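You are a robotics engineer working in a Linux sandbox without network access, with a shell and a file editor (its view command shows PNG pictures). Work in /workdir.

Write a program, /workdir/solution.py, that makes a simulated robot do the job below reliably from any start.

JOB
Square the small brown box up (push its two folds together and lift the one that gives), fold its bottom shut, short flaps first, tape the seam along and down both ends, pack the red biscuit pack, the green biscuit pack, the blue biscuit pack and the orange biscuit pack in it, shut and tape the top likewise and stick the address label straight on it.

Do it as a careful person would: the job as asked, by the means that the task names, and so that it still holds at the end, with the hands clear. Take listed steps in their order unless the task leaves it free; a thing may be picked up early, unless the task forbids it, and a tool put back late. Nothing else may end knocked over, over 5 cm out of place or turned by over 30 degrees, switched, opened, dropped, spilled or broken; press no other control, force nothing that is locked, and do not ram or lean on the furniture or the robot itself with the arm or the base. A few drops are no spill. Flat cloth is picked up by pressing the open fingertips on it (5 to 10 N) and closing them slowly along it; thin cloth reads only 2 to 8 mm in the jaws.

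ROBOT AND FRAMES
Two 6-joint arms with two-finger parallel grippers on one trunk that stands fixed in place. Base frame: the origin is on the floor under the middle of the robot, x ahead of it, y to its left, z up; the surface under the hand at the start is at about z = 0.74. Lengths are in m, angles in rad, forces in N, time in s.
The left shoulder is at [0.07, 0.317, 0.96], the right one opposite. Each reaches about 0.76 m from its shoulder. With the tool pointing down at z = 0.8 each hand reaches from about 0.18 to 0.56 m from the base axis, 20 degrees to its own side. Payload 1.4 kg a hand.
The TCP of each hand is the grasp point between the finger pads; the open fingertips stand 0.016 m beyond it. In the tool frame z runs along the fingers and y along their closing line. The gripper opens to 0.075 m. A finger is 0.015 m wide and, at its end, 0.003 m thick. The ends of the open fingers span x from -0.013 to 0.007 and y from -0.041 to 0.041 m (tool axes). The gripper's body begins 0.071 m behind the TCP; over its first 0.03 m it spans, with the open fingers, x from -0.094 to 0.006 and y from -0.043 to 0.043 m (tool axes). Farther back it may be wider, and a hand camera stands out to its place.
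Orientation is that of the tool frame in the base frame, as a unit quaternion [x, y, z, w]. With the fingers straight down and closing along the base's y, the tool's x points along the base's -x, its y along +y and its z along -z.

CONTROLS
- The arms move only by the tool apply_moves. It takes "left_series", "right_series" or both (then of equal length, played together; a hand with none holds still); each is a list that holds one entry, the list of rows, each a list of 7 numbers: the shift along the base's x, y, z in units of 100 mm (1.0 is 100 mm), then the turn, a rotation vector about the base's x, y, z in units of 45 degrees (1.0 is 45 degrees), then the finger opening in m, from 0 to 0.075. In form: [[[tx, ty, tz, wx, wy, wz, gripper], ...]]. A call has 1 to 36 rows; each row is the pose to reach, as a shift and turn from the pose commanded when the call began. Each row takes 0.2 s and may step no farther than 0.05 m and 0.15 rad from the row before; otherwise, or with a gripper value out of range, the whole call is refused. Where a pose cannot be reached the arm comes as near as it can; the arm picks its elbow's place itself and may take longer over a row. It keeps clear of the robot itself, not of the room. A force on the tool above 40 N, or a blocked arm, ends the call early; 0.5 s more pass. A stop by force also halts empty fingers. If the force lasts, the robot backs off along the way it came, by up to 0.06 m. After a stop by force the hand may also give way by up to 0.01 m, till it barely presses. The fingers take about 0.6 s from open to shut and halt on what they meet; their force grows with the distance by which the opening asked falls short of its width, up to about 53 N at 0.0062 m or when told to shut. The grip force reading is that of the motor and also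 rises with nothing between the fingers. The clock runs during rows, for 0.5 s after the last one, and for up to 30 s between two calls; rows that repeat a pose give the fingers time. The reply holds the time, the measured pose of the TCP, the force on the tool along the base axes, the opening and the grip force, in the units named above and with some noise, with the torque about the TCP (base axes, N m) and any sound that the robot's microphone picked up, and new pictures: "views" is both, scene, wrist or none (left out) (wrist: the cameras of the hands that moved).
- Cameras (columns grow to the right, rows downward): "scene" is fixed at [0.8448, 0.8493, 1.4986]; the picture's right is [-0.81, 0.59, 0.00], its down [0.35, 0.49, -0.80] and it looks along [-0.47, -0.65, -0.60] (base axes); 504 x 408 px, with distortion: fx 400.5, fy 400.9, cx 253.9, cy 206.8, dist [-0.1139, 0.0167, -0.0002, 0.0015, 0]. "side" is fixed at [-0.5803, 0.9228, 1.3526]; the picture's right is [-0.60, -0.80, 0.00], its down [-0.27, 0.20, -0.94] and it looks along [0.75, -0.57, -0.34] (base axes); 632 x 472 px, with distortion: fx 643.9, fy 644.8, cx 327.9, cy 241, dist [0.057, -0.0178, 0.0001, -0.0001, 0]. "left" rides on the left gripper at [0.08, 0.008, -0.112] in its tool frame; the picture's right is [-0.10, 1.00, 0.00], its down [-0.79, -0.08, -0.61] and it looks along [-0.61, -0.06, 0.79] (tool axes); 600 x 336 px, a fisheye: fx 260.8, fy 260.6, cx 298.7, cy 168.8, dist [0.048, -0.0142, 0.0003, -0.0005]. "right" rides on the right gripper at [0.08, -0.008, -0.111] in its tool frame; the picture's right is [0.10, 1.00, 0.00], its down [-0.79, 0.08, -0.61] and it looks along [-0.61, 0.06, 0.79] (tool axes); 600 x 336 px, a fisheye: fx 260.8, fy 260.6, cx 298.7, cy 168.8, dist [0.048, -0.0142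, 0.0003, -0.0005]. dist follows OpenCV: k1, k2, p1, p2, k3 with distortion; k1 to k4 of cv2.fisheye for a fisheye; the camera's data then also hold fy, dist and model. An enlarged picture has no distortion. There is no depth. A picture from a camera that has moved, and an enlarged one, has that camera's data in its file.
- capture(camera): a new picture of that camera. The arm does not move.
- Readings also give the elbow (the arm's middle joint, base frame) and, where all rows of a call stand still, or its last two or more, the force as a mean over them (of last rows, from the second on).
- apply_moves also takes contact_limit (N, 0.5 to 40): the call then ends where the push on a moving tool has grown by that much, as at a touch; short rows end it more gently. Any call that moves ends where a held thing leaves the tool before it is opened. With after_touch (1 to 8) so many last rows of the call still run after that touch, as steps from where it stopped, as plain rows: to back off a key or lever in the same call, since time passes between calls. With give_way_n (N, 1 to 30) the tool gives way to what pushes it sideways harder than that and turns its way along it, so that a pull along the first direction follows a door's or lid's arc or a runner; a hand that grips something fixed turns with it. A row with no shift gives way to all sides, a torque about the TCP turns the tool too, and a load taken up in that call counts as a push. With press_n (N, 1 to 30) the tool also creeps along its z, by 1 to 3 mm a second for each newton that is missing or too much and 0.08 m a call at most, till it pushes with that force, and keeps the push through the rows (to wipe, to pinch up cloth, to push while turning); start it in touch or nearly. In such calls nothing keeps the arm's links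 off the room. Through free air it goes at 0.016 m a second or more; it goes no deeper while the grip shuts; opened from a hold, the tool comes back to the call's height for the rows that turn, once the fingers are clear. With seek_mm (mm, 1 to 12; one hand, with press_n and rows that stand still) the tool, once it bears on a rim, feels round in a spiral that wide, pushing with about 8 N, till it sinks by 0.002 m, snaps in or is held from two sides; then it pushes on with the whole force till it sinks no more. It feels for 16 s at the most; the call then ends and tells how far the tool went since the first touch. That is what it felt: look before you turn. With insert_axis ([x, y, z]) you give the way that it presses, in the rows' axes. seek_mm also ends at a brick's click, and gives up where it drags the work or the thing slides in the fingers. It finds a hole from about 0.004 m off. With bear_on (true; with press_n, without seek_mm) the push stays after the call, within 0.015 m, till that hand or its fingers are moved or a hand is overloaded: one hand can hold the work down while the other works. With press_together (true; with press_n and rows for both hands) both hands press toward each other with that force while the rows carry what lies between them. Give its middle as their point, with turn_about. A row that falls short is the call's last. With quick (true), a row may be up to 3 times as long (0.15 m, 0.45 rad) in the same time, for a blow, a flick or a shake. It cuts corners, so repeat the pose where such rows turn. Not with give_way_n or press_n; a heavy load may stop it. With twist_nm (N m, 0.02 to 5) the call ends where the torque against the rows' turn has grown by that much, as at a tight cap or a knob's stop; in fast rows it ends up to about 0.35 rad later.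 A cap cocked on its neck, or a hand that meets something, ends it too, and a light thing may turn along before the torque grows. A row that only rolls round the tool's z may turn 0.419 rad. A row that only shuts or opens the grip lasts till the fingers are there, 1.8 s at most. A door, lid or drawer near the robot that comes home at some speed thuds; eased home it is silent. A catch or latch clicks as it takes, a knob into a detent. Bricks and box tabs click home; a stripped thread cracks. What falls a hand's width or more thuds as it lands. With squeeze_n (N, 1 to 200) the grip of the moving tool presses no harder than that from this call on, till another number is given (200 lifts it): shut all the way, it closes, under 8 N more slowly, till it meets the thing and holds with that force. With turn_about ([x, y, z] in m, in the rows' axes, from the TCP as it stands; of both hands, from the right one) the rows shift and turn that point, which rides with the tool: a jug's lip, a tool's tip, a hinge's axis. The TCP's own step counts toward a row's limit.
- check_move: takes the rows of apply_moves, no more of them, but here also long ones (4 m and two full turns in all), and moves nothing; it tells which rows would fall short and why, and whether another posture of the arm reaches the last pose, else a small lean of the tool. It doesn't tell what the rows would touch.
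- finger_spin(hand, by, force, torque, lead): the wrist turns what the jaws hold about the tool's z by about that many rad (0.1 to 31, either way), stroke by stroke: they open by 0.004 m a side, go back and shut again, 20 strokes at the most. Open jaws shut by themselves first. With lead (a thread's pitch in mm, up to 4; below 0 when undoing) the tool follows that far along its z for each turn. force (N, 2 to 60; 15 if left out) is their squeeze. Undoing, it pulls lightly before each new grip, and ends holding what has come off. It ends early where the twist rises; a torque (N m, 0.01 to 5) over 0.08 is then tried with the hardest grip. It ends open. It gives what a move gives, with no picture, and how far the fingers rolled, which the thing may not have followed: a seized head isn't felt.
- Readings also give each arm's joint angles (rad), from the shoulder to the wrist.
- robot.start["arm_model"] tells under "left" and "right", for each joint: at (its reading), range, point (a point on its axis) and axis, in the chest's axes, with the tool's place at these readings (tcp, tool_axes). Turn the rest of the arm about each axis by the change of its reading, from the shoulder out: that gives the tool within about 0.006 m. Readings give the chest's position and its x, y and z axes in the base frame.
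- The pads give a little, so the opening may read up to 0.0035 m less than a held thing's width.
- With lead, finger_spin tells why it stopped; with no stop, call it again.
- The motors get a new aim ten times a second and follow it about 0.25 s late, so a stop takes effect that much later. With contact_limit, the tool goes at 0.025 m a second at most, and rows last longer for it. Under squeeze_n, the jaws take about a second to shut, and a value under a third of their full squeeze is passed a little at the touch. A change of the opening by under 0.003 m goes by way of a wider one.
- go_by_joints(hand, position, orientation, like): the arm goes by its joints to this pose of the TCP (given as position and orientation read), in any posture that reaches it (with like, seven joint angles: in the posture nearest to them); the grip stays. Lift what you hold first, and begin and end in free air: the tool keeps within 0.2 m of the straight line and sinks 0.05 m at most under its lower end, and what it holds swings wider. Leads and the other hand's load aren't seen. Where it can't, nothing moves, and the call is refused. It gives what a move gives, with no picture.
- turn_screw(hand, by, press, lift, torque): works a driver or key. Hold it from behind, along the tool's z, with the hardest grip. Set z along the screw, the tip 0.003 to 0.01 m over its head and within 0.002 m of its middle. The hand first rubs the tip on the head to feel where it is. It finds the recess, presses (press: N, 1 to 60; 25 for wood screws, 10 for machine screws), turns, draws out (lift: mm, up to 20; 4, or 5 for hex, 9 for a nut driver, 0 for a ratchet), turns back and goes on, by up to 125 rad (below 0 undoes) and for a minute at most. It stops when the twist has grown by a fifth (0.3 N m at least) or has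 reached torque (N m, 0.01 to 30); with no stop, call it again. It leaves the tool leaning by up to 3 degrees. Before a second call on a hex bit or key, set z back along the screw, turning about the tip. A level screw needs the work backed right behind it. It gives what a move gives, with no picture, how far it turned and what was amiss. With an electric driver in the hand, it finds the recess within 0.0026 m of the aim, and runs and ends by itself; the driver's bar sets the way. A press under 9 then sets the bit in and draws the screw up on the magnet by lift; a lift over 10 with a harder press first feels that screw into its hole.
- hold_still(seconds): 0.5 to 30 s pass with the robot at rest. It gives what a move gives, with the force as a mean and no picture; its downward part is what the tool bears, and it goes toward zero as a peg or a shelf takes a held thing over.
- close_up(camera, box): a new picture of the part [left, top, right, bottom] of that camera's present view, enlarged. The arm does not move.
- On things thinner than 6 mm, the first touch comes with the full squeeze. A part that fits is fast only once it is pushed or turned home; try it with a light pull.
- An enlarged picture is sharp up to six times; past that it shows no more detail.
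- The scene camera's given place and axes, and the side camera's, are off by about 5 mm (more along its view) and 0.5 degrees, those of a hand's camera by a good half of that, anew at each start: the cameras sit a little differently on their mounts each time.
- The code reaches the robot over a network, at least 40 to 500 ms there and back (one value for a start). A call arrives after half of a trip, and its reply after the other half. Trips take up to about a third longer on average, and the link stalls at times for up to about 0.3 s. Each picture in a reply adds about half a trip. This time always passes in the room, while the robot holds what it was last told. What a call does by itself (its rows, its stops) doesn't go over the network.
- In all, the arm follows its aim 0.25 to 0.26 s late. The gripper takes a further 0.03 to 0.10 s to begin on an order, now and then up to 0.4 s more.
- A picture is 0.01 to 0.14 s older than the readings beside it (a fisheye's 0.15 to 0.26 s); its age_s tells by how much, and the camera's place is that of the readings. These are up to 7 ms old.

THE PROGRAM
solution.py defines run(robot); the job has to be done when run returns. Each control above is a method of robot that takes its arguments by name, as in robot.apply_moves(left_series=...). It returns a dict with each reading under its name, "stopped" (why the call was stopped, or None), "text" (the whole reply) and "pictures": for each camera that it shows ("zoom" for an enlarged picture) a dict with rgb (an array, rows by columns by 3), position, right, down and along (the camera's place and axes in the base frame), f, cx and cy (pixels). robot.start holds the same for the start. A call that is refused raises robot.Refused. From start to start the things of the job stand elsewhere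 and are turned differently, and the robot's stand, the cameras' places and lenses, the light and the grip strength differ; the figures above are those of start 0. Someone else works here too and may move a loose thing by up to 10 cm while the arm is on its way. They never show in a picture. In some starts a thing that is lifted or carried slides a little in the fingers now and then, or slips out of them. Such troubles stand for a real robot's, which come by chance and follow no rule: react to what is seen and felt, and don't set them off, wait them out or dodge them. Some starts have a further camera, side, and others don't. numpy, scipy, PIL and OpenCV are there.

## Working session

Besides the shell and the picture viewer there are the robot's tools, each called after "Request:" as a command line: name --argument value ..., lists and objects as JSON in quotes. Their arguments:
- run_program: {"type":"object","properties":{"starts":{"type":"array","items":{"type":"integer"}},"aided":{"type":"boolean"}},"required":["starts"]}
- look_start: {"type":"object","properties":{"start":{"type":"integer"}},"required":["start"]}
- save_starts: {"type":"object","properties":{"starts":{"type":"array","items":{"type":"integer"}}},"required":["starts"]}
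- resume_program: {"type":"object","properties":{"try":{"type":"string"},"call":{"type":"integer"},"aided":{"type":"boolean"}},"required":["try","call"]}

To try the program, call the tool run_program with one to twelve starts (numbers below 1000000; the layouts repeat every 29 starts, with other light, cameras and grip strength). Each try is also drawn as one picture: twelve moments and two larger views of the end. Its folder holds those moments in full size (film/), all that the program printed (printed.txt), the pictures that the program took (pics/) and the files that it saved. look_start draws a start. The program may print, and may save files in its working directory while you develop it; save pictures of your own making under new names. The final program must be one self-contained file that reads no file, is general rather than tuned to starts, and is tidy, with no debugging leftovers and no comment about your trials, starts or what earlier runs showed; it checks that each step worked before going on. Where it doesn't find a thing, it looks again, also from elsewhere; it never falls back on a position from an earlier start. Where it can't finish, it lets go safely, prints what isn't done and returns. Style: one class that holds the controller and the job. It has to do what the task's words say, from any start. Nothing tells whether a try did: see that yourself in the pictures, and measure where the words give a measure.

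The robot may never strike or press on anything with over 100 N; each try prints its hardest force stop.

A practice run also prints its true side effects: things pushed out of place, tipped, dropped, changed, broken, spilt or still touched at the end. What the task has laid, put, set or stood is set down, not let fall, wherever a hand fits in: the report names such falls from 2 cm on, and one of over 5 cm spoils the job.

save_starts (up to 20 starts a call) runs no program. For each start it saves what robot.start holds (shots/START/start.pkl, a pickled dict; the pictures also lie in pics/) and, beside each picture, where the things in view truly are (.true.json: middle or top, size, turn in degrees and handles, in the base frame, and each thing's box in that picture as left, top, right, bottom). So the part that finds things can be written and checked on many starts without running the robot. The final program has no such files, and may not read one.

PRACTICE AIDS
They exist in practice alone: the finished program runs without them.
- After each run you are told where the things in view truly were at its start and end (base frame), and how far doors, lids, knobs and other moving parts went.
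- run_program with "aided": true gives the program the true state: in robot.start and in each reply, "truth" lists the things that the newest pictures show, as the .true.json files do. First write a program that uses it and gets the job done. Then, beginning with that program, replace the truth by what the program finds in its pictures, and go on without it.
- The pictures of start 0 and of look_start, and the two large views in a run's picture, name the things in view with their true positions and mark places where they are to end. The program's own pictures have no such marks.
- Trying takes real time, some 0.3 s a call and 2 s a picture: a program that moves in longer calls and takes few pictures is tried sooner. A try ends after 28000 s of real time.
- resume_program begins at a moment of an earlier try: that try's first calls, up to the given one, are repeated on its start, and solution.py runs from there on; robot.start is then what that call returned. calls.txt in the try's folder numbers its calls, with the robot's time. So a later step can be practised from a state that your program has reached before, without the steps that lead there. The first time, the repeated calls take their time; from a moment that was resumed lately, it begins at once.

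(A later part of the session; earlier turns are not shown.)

```bash
cd /workdir && cat src/50_box.py src/60_flaps.py
```

```text
    # ------------------------------------------------------------------ squaring and turning the box

    def drag(self, top, shift, turn, tilt, forward, depth, push, skew=0.0, alone=False):
        """Move the box over the table with a fingertip of each hand on its top, or with the left one alone."""
        def way(arm, share, height, force=0):
            spoke = rz(skew + turn * (share - 0.5)) @ EY * 0.088 * arm.side * (not alone)
            axes = rz(turn * (share - 0.5) * (0.5 if forward else 1)) @ inward(arm, tilt, forward)
            along = unit(shift + np.cross(turn * DEG * UP, spoke))
            return *by_tip(axes, top + share * shift + spoke + height * UP), 0, force * (push[0] * along - push[1] * UP)

        move = partial(self.both, arms=[self.left] * alone)
        move(lambda arm: way(arm, 0, 0.04))
        move(lambda arm: way(arm, 0, -depth), step=0.012)
        move(lambda arm: [way(arm, share, -depth, 1) for share in np.linspace(0, 1, 7)], step=0.012, turn=2.9)
        move(lambda arm: way(arm, 1, 0.05))

    def slide(self):
        """Bring the flat blank between the boards, with the fold that gives to the right."""
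        right, left = self.corridor
        goal = np.array([max(self.known["tape board"][0] - 0.1, 0.355),
                         right + 0.186 + np.clip((left - right - 0.372) / 2 + 0.005, 0.04, 0.055), 0])
        for _ in range(10):
            self.come_to("box", ("scene", "left", "right"), lambda: self.both(lambda arm: (
                *by_tip(inward(arm, 15), self.known["box"][:3] + [-0.03, 0.11 * arm.side, 0.09]), 0)))
            middle, yaw = self.known["box"][:3] * FLAT, wrap(self.known["box"][3])
            if abs(yaw) < 4 and norm(goal - middle) < 0.012:
                return
            alone = bool(norm(middle - [0.06, -0.3, 0]) > 0.63)  # beyond the right hand's reach
            if alone:
                self.swing(self.right, *self.watch(self.right))
            turn = 0 if alone else -np.clip(yaw, -50, 50)
            shift = goal - middle + EY * (abs(yaw + turn) > 10) * ((left + right) / 2 - goal[1])
            self.drag(middle + 0.752 * UP, shift, turn, 15, 0, 0.008, (3, 1 + 2 * alone), alone=alone)
            self.expect_box(middle + shift, yaw + turn, -1, -88)
        raise RuntimeError("the blank does not slide into place")

    def square(self):
        """Push the folds together, lift the one that gives, and fold it past square so that it stays there."""
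        self.slide()
        left, right, yaw = self.left, self.right, self.known["box"][3]
        frame = rz(yaw)
        out, middle = -frame[:, 1], self.known["box"][:3] * FLAT + self.TABLE * UP
        stop, stop_axes = by_tip(frame @ inward(left, 25), middle - 0.199 * out)
        cradle, axes = by_tip(frame @ inward(right, 15), middle + 0.196 * out + 0.011 * UP, -0.0075)
        self.move((stop + 0.05 * UP, stop_axes, 0), (cradle + 0.05 * UP, axes, 0.015))
        self.move([(stop + 0.015 * UP,), (stop - 0.008 * UP,)], [(cradle + 0.015 * UP,), (cradle - 0.016 * UP,)],
                  step=0.008)
        self.go(right, (right.aim[0] - 0.03 * out,), step=0.008)
        for arm, force in ((left, 3 * out - 5 * UP), (right, -5 * out - 3 * UP)):
            arm.aim = (self.pose(arm)[0], *arm.aim[1:3], force)
            arm.course = self.inverse(arm, *arm.aim[:2])[0]
        self.move((None, None, None, 10 * out - 6 * UP), (None, None, None, -10 * out - 3 * UP), hold=1)
        stop, pivot = self.pose(left)[0], self.pose(right)[0] - 0.15 * out - 0.005 * UP
        self.go(right, (right.aim[0] + 0.025 * UP, frame @ inward(right, 28), None, -10 * out), step=0.006)
        for force in (15, 19, 22, 25, 28):
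            self.move((None, None, None, force * out - 6 * UP), (None, None, None, -force * out), hold=1)
            if self.opened((stop + pivot + 0.15 * out) / 2, yaw):
                break
        else:
            self.move((None, None, None, 8 * out - 6 * UP), (pivot + 0.15 * out, None, None, -8 * out), step=0.006)
            raise RuntimeError("the fold does not give")

        def fold(angle, force):
            tilt = np.interp(angle, [20, 45, 88, 150], [24, 25, 40, 50])
            return pivot + 0.15 * (cos(angle) * out + sin(angle) * UP), frame @ inward(right, tilt), None, force

        steps = [(20, 10, 0), (30, 6, 0), (45, 3.5, 0.5), (60, 2.5, 1.5), (75, 2, 3), (88, 2, 4)]
        self.move([(None, None, None, min(push, 4) * out - 4 * UP) for _, push, _ in steps],
                  [fold(angle, -push * out - down * UP) for angle, push, down in steps], step=0.01)
        # The wall leans far out in the next fold, so the tube is first pushed away from the packs.
        shift = 0.06 * out
        self.go(left, (stop + 0.008 * UP, None, None, 3 * out), step=0.004)
        self.move((stop + 0.008 * UP + shift,), (right.aim[0] + shift, None, None, -2 * out - 3 * UP), step=0.008)
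        stop, pivot = stop + shift, pivot + shift
        self.go(left, (stop + 0.03 * UP - 0.008 * out, None, None, ZERO), (stop - 0.03 * out + 0.1 * UP,),
                (stop - 0.17 * out + 0.17 * UP,), step=0.015)
        over = 148
        self.go(right, *[fold(angle, -(over - angle) / 30 * (out + UP) - 2.5 * UP) for angle in np.linspace(88, over, 8)],
                step=0.012, hold=2)
        self.go(right, *[fold(angle, -2 * UP) for angle in np.linspace(over, 88, 8)], step=0.012)
        top = right.aim[0]
        self.go(right, (top + 0.02 * UP + 0.01 * out, None, None, ZERO), (top + 0.04 * UP + 0.08 * out,), step=0.012)
        self.expect_box(pivot - 0.11 * out, yaw, -1, -6)
        self.see("box")
        if abs(self.known["box"][6]) > 26:
            raise RuntimeError("the box does not stay square")

    def opened(self, middle, yaw):
        """Whether the pushed blank's layers have parted."""
        self.expect("box", [*middle[:2], 0.758], yaw, ry(-90), (0.004, 0.004, 0.004, 1, 1, 2),
                    [-84] + [0] * 8, [4] + [0.5] * 8)
        return self.glance("box") and self.known["box"][6] > -83

    def tip(self, lying, x, ahead, low=0.0, skew=0.0, **state):
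        """Pinch both ends off centre and lift, so that the side facing the robot turns up."""
        def way(arm, point, yaw, forward, gap, force=0.0, lift=0.0):
            axes = rz(arm.side * max(arm.side * yaw, -3)) @ inward(arm, 55, forward)
            out = arm.side * rz(yaw)[:, 1]
            point = point - arm.side * skew * rz(yaw) @ ry((50 - forward) * 90 / 55) @ UP
            return *by_tip(axes, point + (0.1135 + gap) * out, -0.003 * arm.side), 0, lift * UP - force * out

        def pinch():
            return self.known["box"][:3] - ahead * rz(self.known["box"][3])[:, 0] - low * UP, self.known["box"][3]

        self.come_to("box", ("scene", "left", "right"), lambda: self.both(
            lambda arm: way(arm, pinch()[0] + 0.1 * UP, pinch()[1], 20, 0.05)))
        (start, yaw), middle, rack = pinch(), *self.known["box"][[2, 6]]
        self.expect_box((x + low, self.spot[1]), 0, lying, rack / 2, **state)
        end = np.array([x, self.spot[1], self.known["box"][2] + ahead])
        height = self.TABLE + np.hypot(end[2] - self.TABLE, middle - self.TABLE) + 0.015
        up = (start + rz(yaw)[:, 0] * (x - start[0])) * FLAT + height * UP
        self.both(lambda arm: way(arm, start, yaw, 50, 0.025), hold=2)
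        self.both(lambda arm: [way(arm, start, yaw, 50, -0.003, force) for force in (0, 3)], step=0.006)
        self.both(lambda arm: [way(arm, start + (up - start) * [share, share, sin(90 * share)], yaw, 50 - 55 * share,
                                   -0.003, 3, 0.5) for share in (0.25, 0.5, 0.75, 1)], step=0.01, hold=2)
        self.both(lambda arm: [way(arm, up + share * (end - up) * FLAT, yaw * (1 - share), -5, -0.003, 3, 0.5)
                               for share in (0.33, 0.67, 1)], step=0.008, turn=2.3, hold=2)
        self.both(lambda arm: [way(arm, end, 0, -5, gap, force) for gap, force in ((-0.003, 3), (-0.003, 0), (0.04, 0))],
                  step=0.008)
        self.see("box")

    def stand_up(self):
        """Stand the lying tube on its top flaps. The right hand pinches higher, which keeps the tube square."""
        for _ in range(3):
            middle, (yaw, _, _, rack) = self.known["box"][:3], self.known["box"][3:7]
            shift = np.clip(middle, [0.345, self.spot[1] - 0.08, 0], [0.46, self.spot[1] + 0.1, 1]) - middle
            if abs(yaw) < 10 and norm(shift) < 0.008:
                break
            shift += 0.01 * unit(shift)
            top = middle + (0.075 * cos(rack) + self.CARD) * UP + 0.075 * sin(rack) * rz(yaw)[:, 1]
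            self.drag(top, 1.2 * shift, -1.2 * yaw, 25, 20, 0.002, (1, 1.5))
            self.expect_box(middle + shift, 0, -1, rack, doubt=2.5)
            self.see("box")
        self.tip(0, 0.43, 0.03, skew=0.009)

    def swivel(self, middle, yaw, shift, turn):
        """Turn the box by pushing its long walls at opposite ends. With no turn, shift it clamped between the hands."""
        def way(arm, share, gap, up=0.0, force=0.0):
            frame = rz(yaw + share * turn)
            tip = middle + share * shift + arm.side * frame @ [0.081 + gap, 0.08 * np.sign(turn), 0] + (0.02 + up) * UP
            axes = rz((yaw + share * turn - 90) / 2) @ inward(arm, 32, 20)
            return *by_tip(axes, tip), 0, -force * arm.side * frame[:, 0]

        self.both(lambda arm: way(arm, 0, 0.02, 0.08))
        self.both(lambda arm: [way(arm, 0, 0.02), way(arm, 0, 0)], step=0.015)
        self.both(lambda arm: [way(arm, share, 0, 0, 1.5 if turn else 4) for share in np.linspace(0, 1, 5)],
                  step=0.008, hold=1)
        self.both(lambda arm: [way(arm, 1, 0.02), way(arm, 1, 0.02, 0.1)])

    def turn_box(self, goal, near=0.03):
        """Bring the standing box to that yaw, and that near to its spot."""
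        upper = np.minimum(self.known["box"][7:11], 89)
        for _ in range(5):
            middle, yaw = self.known["box"][:3], self.known["box"][3]
            shift, turn = (self.spot - middle) * FLAT, wrap(goal - yaw)
            if abs(turn) < 7 and norm(shift) < near:
                return
            if self.lower or min(upper) < 75:
                self.swivel(middle, yaw, shift, turn * (abs(turn) >= 7))
            else:
                more = np.clip(1.2 * turn + 6 * np.sign(turn), -70, 70)
                self.drag(middle + 0.05 * UP, shift, more, 25, 20, 0.002, (1, 1.5), max(0, yaw + more / 2 - 35))
            self.see_flaps(upper, [1] * 4, True, middle + 0.8 * shift, yaw + 0.85 * np.clip(turn, -60, 60), 2.5)
        raise RuntimeError("the box does not turn")

    def lay_down(self):
        self.turn_box(0)
        self.tip(1, 0.43, 0.055, 0.015, upper=[90] * 4, loose=[1] * 4)

    def set_upright(self):
        self.tip(0, 0.4, 0.05, lower=90)
        self.swing(self.right, *self.watch(self.right))

    # ------------------------------------------------------------------ shutting the flaps

    def take_frame(self):
        """The middle of the standing box's rim, and its axes: x away from the robot, y along the seam."""
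        self.rim, self.frame = self.known["box"][:3] + 0.048 * UP, rz(self.known["box"][3])

    def at_short(self, arm, angle, force=0.0):
        """A fingertip on the outside of a short flap."""
        out = arm.side * self.frame[:, 1]
        along, normal = UP * cos(angle) - out * sin(angle), out * cos(angle) + UP * sin(angle)
        axes = self.frame @ inward(arm, np.interp(angle, [0, 90, 140], [50, 25, 5]), 8 * (arm.side < 0))
        tip = self.rim - self.CARD * UP + 0.11 * out - 0.025 * self.frame[:, 0] + 0.045 * along + 0.006 * normal
        return *by_tip(axes, tip), 0, -force * normal

    def at_far(self, angle, grip=0.0, force=ZERO, radius=0.05, y=0.086):
        """The left hand's pinch on the side of the far long flap."""
        flap = self.frame @ ry(-angle)
        tip = self.rim + self.frame @ [0.075, y, 0] + flap @ [self.CARD / 2, 0, radius]
        return *by_tip(flap @ aim(-90, 69), tip, 0, 0.008), grip, force

    def at_near(self, angle, force=0.0, up=0.0):
        """The right fingertips on the outside of the near long flap."""
        flap = self.frame @ ry(angle)
        tip = self.rim + self.frame @ [-0.075, 0, up] + flap @ [-self.CARD - 0.002 * cos(angle), 0, 0.06]
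        return *by_tip(self.frame @ aim(30, np.interp(angle, [0, 90], [60, 50])), tip), 0, force * flap[:, 0]

    def astride(self, angle, force=0.0, up=0.0, y=0.04, tilt=55):
        """The open left hand with one finger on the far long flap and, once that is flat, one on the near."""
        flap = self.frame @ ry(-angle)
        tip = self.rim + self.frame @ [0.0765, y, up] + flap @ [self.CARD, 0, 0.055]
        return *by_tip(self.frame @ aim(-90, tilt), tip, 0.024), 0.045, -force * flap[:, 0]

    def see_flaps(self, upper, loose, wide=False, at=None, yaw=None, doubt=1.0):
        """Look at the standing box, whose upper flaps should be at these angles."""
        if at is None:
            at, yaw = self.rim, heading(self.frame[:, 0])
        self.expect_box(at, yaw, 0, self.known["box"][6] / 2, upper, self.lower, loose, doubt)
        found = self.see("box") if wide else self.glance("box")
        self.take_frame()
        return found

    def fold_shorts(self):
        """Fold both short flaps well past flat, so that they spring back less."""
        def ready():
            self.take_frame()
            self.both(lambda arm: (*self.easy(arm, self.at_short(arm, -25)[0] + 0.06 * UP, self.at_short(arm, -25)[1]), 0))

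        self.lower, self.taped = 90 if self.known["box"][2] < 0.82 else 0, False
        self.come_to("box", ("scene", "left", "right"), ready)
        self.take_frame()
        over = 130 if self.lower else 135
        self.both(lambda arm: self.at_short(arm, -25))
        self.both(lambda arm: [self.at_short(arm, angle, 1.5) for angle in np.linspace(-25, over, 15)], step=0.008, hold=2)
        self.both(lambda arm: [self.at_short(arm, angle) for angle in np.linspace(over, 60, 8)], step=0.008)
        side = self.frame[:, 1]
        self.move((self.left.aim[0] + 0.08 * UP + 0.07 * side, self.frame @ inward(self.left, 50, 20)),
                  (self.right.aim[0] + 0.08 * UP - 0.02 * side, self.frame @ inward(self.right, 45, 15)))
        self.see_flaps((0, 67, 0, 67), (3, 8, 3, 8), True)
        if min(self.known["box"][[8, 10]]) < 45:
            raise RuntimeError("the short flaps do not stay folded")

    def tow(self, x, yaw, upper, loose):
        """Move and turn the box by its pinched far flap, and once more by as much as it lags."""
        goal = end = np.array([x, self.spot[1] - 0.01, yaw])
        start = np.array([*self.rim[:2], heading(self.frame[:, 0])])
        for _ in range(2):
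            way = []
            for x, y, yaw in np.linspace(start, end, 5):
                self.rim, self.frame = np.array([x, y, self.rim[2]]), rz(yaw)
                way.append(self.at_far(upper[0]))
            self.go(self.left, *way, step=0.012, turn=3.4)
            self.see_flaps(upper, loose)
            lag = goal - [*self.rim[:2], heading(self.frame[:, 0])]
            if lag[2] < 3.5:
                return
            start, end = end, end + np.clip(lag, [-0.015, -0.015, 0], [0.015, 0.015, 10])

    def review_flaps(self):
        """Look for the standing box anew, with its upper flaps anywhere."""
        self.review(*[dict(upper=upper, lower=self.lower, loose=[8] * 4) for upper in (
            (0, 0, 0, 0), (0, 30, 0, 30), (0, 62, 0, 62), (30, 80, 0, 80), (30, 86, 50, 86), (50, 88, 50, 88), [89] * 4)])

    def pinch_far(self, angle):
        left = self.left
        self.move([self.at_far(max(angle, 15), 0.045, radius=0.09, y=0.155), self.at_far(angle, 0.045, radius=0.07, y=0.145)],
                  (self.rim + [-0.06, -0.2, 0.12], aim(10, 30)))
        self.go(left, self.at_far(angle, 0.045), step=0.01)
        self.go(left, self.at_far(angle), hold=4, squeeze_n=30)
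        if not 0.001 < self.width(left) < 0.008:
            raise RuntimeError("missed the far flap")

    def fold_far(self):
        """Fold the pinched far flap halfway, while the right hand keeps both short flaps down."""
        left, right = self.arms
        self.tow(0.41, 28, (0, 67, 0, 67), (3, 8, 3, 8))
        p, axes = by_tip(self.frame @ aim(-85, -33.5), self.rim + self.frame @ [-0.025, 0.055, 0])
        above = [(p + 0.06 * UP, rot(-6 * self.frame[:, 1]) @ axes, 0, ZERO),
                 (p + 0.11 * UP - 0.01 * self.frame[:, 0], rot(-18 * self.frame[:, 1]) @ axes, 0)]
        self.go(right, *above[::-1])
        self.go(right, (p - 0.006 * UP, axes, 0, -2 * UP), step=0.01)
        self.go(left, *[self.at_far(angle, 0, -3 * UP) for angle in (0, 15, 30, 43)], step=0.008, turn=3.4)
        self.go(right, *above, (self.rim + [-0.02, -0.17, 0.13], aim(60, 50)), step=0.015)

    def fold_near(self, begun):
        """Push the near flap flat from the angle begun, against the pinched far flap, and let that go."""
        left, right = self.arms
        self.go(left, *[self.at_far(angle, 0, -3 * UP) for angle in (50, 55)], step=0.008, turn=3.4)
        self.tow(0.44, self.taping_yaw, (55, 87, begun, 87), (6, 4, 3, 4))
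        away, angles = self.frame[:, 0], [angle for angle in (0, 10, 20, 30, 45, 60, 75, 90) if angle > begun - 10]
        self.go(right, self.at_near(begun - 25, up=0.04), self.at_near(begun - 20), step=0.015)
        self.move([self.at_far(np.interp(angle, [35, 60], [55, 50]), 0, -3 * UP - 5 * cos(angle) * (angle > 0) * away)
                   for angle in angles],
                  [self.at_near(angle, 6 * (angle > 0)) for angle in angles], step=0.008)
        self.go(right, (None, None, None, -9 * UP))
        self.go(left, self.at_far(50), self.at_far(40), *[self.at_far(38, 0.03)] * 3,
                self.at_far(38, 0.03, radius=0.08, y=0.14), step=0.01)

    def flatten_far(self, begun):
        """Push the far flap flat from the angle begun, and take the near one over from the right hand."""
        left, right = self.arms
        self.go(left, self.astride(begun - 7, up=0.05, y=0.1), step=0.012)
        self.see_flaps((begun, 90, 88, 90), (8, 2, 4, 2))
        if self.known["box"][9] < 78:
            raise RuntimeError("the near flap is not down")
        self.go(left, self.astride(begun - 7, up=0.04), self.astride(begun - 7), step=0.012)
        steps = (36, 1), (48, 2), (60, 3.5), (75, 5), (90, 6), (90, 11)
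        self.go(left, *[self.astride(*step) for step in steps if step[0] > begun], step=0.008)
        self.go(right, (right.aim[0] + 0.04 * UP - 0.03 * self.frame[:, 0], None, None, ZERO),
                (self.rim + [-0.02, -0.22, 0.08], aim(60, 45)))

    def fold_longs(self):
        """Fold the long flaps over the short ones, and end with the left hand holding both down."""
        far, _, near, _ = self.known["box"][7:11]
        if near > 40:
            self.turn_box(self.taping_yaw + 3)
            self.swing(self.right, *self.watch(self.right))
        if min(far, near) > 75:
            self.swing(self.left, *self.astride(90, up=0.05, tilt=28)[:3])
        elif near > 40:
            self.go(self.right, (self.rim + [-0.02, -0.17, 0.13], aim(60, 50), 0), self.at_near(near - 20, up=0.04))
            self.go(self.right, self.at_near(near - 15), *[self.at_near(angle, angle / 15) for angle in (60, 75, 90)],
                    self.at_near(90, 9), step=0.008)
            self.flatten_far(far)
        else:
            self.pinch_far(far)
            if near < 15:
                self.fold_far()
            self.fold_near(0 if near < 15 else near)
            self.flatten_far(32)
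        self.go(self.left, self.astride(90, 11, tilt=28), self.astride(90, 20, tilt=28))
        if not self.see_flaps([88] * 4, (4, 2, 4, 2)) or min(self.known["box"][[7, 9]]) < 80:
            raise RuntimeError("the long flaps are not flat")
```

```bash
cd /workdir && cat src/70_tape.py
```

```text
    # ------------------------------------------------------------------ taping

    @staticmethod
    def gun_grasp(reverse):
        """The tool's pose in the gun's frame; the reversed grip is the one to tape with."""
        return (np.array([0.04, 0, -0.006]), aim(180, -12)) if reverse else (np.array([0.035, 0, -0.006]), aim(0, 15))

    def gun_margin(self, reverse, place, frame):
        """How far the arm's joints stay inside their ranges at this grip, or -1 if the hand has no room there."""
        q, margin = self.inverse(self.right, *self.carrying(SimpleNamespace(grasp=self.gun_grasp(reverse)), place, frame))
        return margin if self.room(self.body(self.right, q, 0.055), "gun") > -0.006 else -1

    def free_gun(self):
        """While no grip gets at the lying gun, draw it towards its stand with a fingertip on its hub."""
        def at(share, up, force=0):
            tip = hub + share * shift + up * UP
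            return (*self.easy(self.right, *by_tip(aim(heading(tip - [0.06, -0.3, 0]), 20), tip)), 0,
                    force * (0.7 * unit(shift) - UP))

        for _ in range(4):
            middle, frame = self.placed("gun")
            if max(self.gun_margin(reverse, middle, frame) for reverse in (False, True)) > 0:
                return
            hub, shift = middle + frame @ [0.131, 0.028, 0.025], (self.gun_stand()[0] - middle) * FLAT
            shift *= min(1, 0.07 / norm(shift))
            self.swing(self.right, *at(0, 0.09)[:3])
            self.go(self.right, at(0, 0.02), at(0, 0), at(0, -0.003, 8), at(1, -0.003, 8), at(1, 0), at(1, 0.09), step=0.01)
            self.expect("gun", middle + 0.8 * shift, heading(frame[:, 0]), spread=self.LOOSE)
            self.see("gun", ("scene", "right"))
        raise RuntimeError("cannot get at the gun")

    def grab_gun(self, reverse):
        """Take the lying gun by its handle."""
        right = self.right
        right.grasp = self.gun_grasp(reverse)

        def above():
            if self.gun_margin(reverse, *self.placed("gun")) < -0.05:
                raise RuntimeError("the gun lies out of this grip's way")
            p, axes = self.carrying(right, *self.placed("gun"))
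            self.swing(right, *self.easy(right, p + 0.06 * UP, axes), 0.055)

        self.come_to("gun", ("scene", "right"), above)
        self.close_on(right, "gun", 0.017, 0.03, 200)
        self.grasped(right, "gun", 4, np.array([0.1175, 0.0255, 0]))

    def put_gun(self, place, yaw):
        """Set the gun down on its side, from just over that place."""
        right = self.right
        self.go(right, *[self.carrying(right, place + height * UP, rz(yaw)) for height in (0.03, 0)], step=0.015)
        self.let_go(right, 0.055)
        self.go(right, self.easy(right, right.aim[0] + 0.08 * UP, right.aim[1]))
        self.expect("gun", place, yaw)
        self.see("gun", ("scene", "right"))

    def shift_gun(self, place, yaw, close):
        """Bring the lying gun to that place, with a grip that reaches both, if need be by way of its stand."""
        self.free_gun()
        right, (start, frame) = self.right, self.placed("gun")
        turn = wrap(yaw - heading(frame[:, 0]))
        if norm(place - start) < close and abs(turn) < 500 * close:
            return
        reverse = self.gun_margin(False, start, frame) < min(0.05, self.gun_margin(True, start, frame))
        if reverse and self.gun_margin(True, place, rz(yaw)) < 0 and abs(wrap(yaw - self.gun_stand()[1])) > 1:
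            self.shift_gun(*self.gun_stand(), 0.01)
            reverse = False
        self.grab_gun(reverse)
        start, frame = self.placed("gun")
        self.gun_home = self.gun_home or (start, heading(frame[:, 0]))
        self.go(right, self.carrying(right, start + 0.035 * UP, frame), step=0.015)
        self.swing(right, *self.carrying(right, place + 0.035 * UP, rz(yaw)), step=0.015, turn=4.6)
        self.check_grasp(right, "gun", ("scene", "right"))
        self.put_gun(place, yaw)

    def gun_stand(self):
        """Where the gun lies between the seams: across the arm, so that both grips reach it."""
        place = self.known["tape board"][:3] * FLAT + [-0.095, -0.083, 0.777]
        return place, np.clip(heading(place - [0.06, -0.3, 0]) + 97, 62, 85)

    def turn_gun(self):
        self.shift_gun(*self.gun_stand(), 0.03)

    def return_gun(self):
        for _ in range(2):
            self.shift_gun(*self.gun_home, 0.015)

    def gun_upright(self, place, steep, yaw):
        """The tool pose that puts the roller at place, with the handle's axis that steep."""
        return self.carrying(self.right, place, rz(yaw) @ ry(steep) @ rx(90), self.ROLLER)

    def fetch_gun(self):
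        right = self.right
        self.turn_gun()
        self.grab_gun(True)
        self.go(right, self.easy(right, right.aim[0] + 0.1 * UP, right.aim[1]), step=0.015)
        self.check_grasp(right, "gun", ("scene", "right"))
        self.swing(right, *self.gun_upright(np.array([0.5, self.spot[1] - 0.26, 0.9]), 75, -45), turn=4.6, step=0.025)
        self.check_grasp(right, "gun", ("scene", "right"))

    def roller(self):
        """The roller's middle: how far along the seam from its start, how high over the rim, how far aside."""
        x, y, z = (self.carried(self.right, self.ROLLER)[0] - self.rim) @ self.frame
        return np.array([y + 0.1135, z, x])

    def roll(self, along, height, steep, force=(0, 0), free=(1, 1, 1), close=1.0, tries=1):
        """Move the roller, and learn from how it misses along the free directions."""
        right, seam = self.right, self.frame[:, 1]
        for _ in range(tries):
            t, z, x = self.miss * free + [along, height, 0]
            p, axes = self.gun_upright(self.rim + self.frame @ [x, t - 0.1135, z], steep, heading(-seam))
            self.go(right, (p, axes, 0, force[0] * seam + force[1] * UP), step=0.006, turn=2.9)
            error = ([along, height, 0] - self.roller()) * free
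            if norm(error) > (0.02 if any(force) else 0.035):
                raise RuntimeError("the roller is stuck")
            self.miss = np.clip(self.miss + 0.7 * error, -0.025, 0.025)
            if np.abs(error).max() < close:
                break
        return self.roller()

    def step_aside(self):
        """Take the left hand off the seam and hold the box at its far edge."""
        away, seam = self.frame[:, 0], self.frame[:, 1]
        p, axes = by_tip(self.frame @ ry(40) @ aim(-90, 17), self.rim + 0.058 * away + 0.002 * UP)
        self.go(self.left, (None, self.frame @ aim(-90, 38), None, ZERO), (self.left.aim[0] + 0.04 * UP + 0.03 * seam,),
                (p + 0.04 * UP + 0.03 * seam + 0.02 * away, axes, 0))
        self.go(self.left, (p + 0.02 * UP,), (p,), (p, axes, 0, -14 * UP), step=0.012)

    def tape_seam(self):
        """Roll the tape up one end, along the seam and down the other end, and cut it there."""
        right, wall, top, still = self.right, (0, 1, 1), (1, 0, 1), (0, 0, 1)
        self.go(right, self.gun_upright(self.rim + self.frame @ [0, -0.175, 0.01], 87, heading(-self.frame[:, 1])))
        if not self.check_grasp(right, "gun", ("scene", "left", "right")):
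            raise RuntimeError("the gun has shifted in the hand")
        right.lever, self.miss = right.grasp[1].T @ (self.ROLLER - right.grasp[0]), ZERO
        self.heard = []
        self.roll(-0.035, -0.039, 87, close=0.004, tries=4)
        self.roll(-0.014, -0.04, 87, free=wall)
        start = self.roll(-0.012, -0.04, 87, (1.5, 0), wall, 0.004, 4)[0]
        for height in (-0.036, -0.026, -0.016, -0.006):
            self.roll(start, height, 87, (6, 0), wall)
        begun, self.heard = self.heard[-1:] == ["rip"], []
        self.roll(start, -0.002, 87, free=wall)
        self.roll(start - 0.004, 0.024, 87, close=0.006, tries=2)
        self.roll(start + 0.025, 0.024, 85, close=0.005, tries=3)
        self.roll(start + 0.032, 0.016, 85, free=top)
        level = self.roll(start + 0.034, 0.014, 85, (0, -1.5), top)[1]
        for along in (0.042, 0.05):
            self.roll(start + along, level, 85, (0, -6.5), top)
        self.roll(start + 0.052, level, 85, (0, -8), still)
        self.step_aside()
        press = 6.5
        for along, steep in ((0.08, 80), (0.11, 75), (0.14, 64), (0.17, 53), (0.2, 42), (0.228, 37)):
            count = len(self.heard)
            self.roll(start + along, level, steep, (0, -press), top)
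            if len(self.heard) == count:
                press = min(press + 2, 11)
                self.roll(start + along, level, steep, (0, -press), top)
        self.roll(start + 0.23, level, 37, free=top)
        end = start + 0.251
        self.roll(end + 0.008, level + 0.003, 37, close=0.006, tries=2)
        self.roll(end + 0.006, -0.008, 37, close=0.005, tries=3)
        self.roll(end, -0.009, 37, free=wall)
        end = self.roll(end - 0.002, -0.01, 37, (-1.5, 0), wall)[0]
        count = len(self.heard)
        for height in (-0.018, -0.028, -0.038):
            self.roll(end, height, 37, (-6, 0), wall)
        self.taped = begun and "snap" not in self.heard[:count + 1] and len(self.heard) > count
        for steep in (47, 55, 63):
            self.roll(end, -0.04, steep, (-5, 0), wall)
            if self.heard[-1:] == ["snap"]:
                break
        self.roll(end, -0.04, steep, free=still)
        self.roll(0.28, -0.038, steep, free=still)
        self.go(right, self.gun_upright(self.rim + self.frame @ [0, 0.157, 0.045], 67, heading(-self.frame[:, 1])))

    def stow_gun(self):
        """Lay the held gun on its stand; an upright one is first lifted over the box."""
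        right, (place, yaw) = self.right, self.gun_stand()
        if self.carried(right)[1][2, 0] < -0.5:
            rise = max(0, 0.04 - self.roller()[1])
            self.go(right, (right.aim[0] + rise * UP, None, None, ZERO),
                    self.gun_upright(np.array([0.46, self.spot[1] - 0.23, 0.95]), 75, -45))
        self.swing(right, *self.carrying(right, place + 0.1 * UP, rz(yaw)), turn=4.6, step=0.025)
        self.check_grasp(right, "gun", ("scene", "right"))
        self.put_gun(place, yaw)

    def seek_gun(self, near):
        self.expect("gun", near * FLAT + 0.774 * UP, spread=self.LOOSE)
        if not self.find(self.shots((*self.fixed, "left", "right"), self.known["gun"][:3], 0.35), "gun", 0.2, 180):
            raise RuntimeError("cannot find the gun")

    def seam_covered(self):
        """The seam must differ in colour from the card on both sides, wherever a camera sees it from above."""
        self.swing(self.left, *self.aside(self.left))
        points = self.rim + np.array([[(x, y, self.CARD) for x in (-0.011, 0.011, -0.052, 0.052)]
                                      for y in np.linspace(-0.095, 0.095, 9)]) @ self.frame.T
        contrast = np.full(len(points), np.nan)
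        for shot in self.shots((*self.fixed, "left", "right"), self.rim, 0.16):
            camera, rgb = self.camera(shot), cv2.blur(shot["rgb"], (3, 3)) + 5.0
            if unit(camera[0] - self.rim)[2] > 0.45:
                pixel = np.moveaxis(self.project(shot, camera, points), -1, 0)[::-1]
                warmth = map_coordinates(np.log(rgb[..., 0] / rgb[..., 2]), pixel, order=1)
                clear = map_coordinates(self.clear(shot), pixel, order=0).all(1)
                contrast = np.fmax(contrast, np.where(clear, warmth[:, :2].min(1) - warmth[:, 2:].mean(1), np.nan))
        self.swing(self.left, *self.watch(self.left))
        return (contrast < 0.12).sum() < 2

    def is_sealed(self):
        self.review_flaps()
        return self.taped and self.seam_covered()

    def seal(self):
        """Fold the long flaps and tape them."""
        self.fold_longs()
        hold = self.left.aim
        self.attempt(self.fetch_gun, arms=[self.right])
        if norm(self.left.aim[0] - hold[0]) > 0.03:
            raise RuntimeError("the left hand has left the flaps")
        self.go(self.left, hold)  # a stop of either arm takes the push off both
        self.tape_seam()
        self.stow_gun()
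        self.go(self.left, (self.left.aim[0] + 0.05 * UP + 0.03 * self.frame[:, 0], None, None, ZERO))
        for arm in self.arms:
            self.swing(arm, *self.watch(arm))
        self.see_flaps([89] * 4, [1] * 4, True)
        if not (self.taped and self.seam_covered()):
            raise RuntimeError("the tape does not run from end to end")
```

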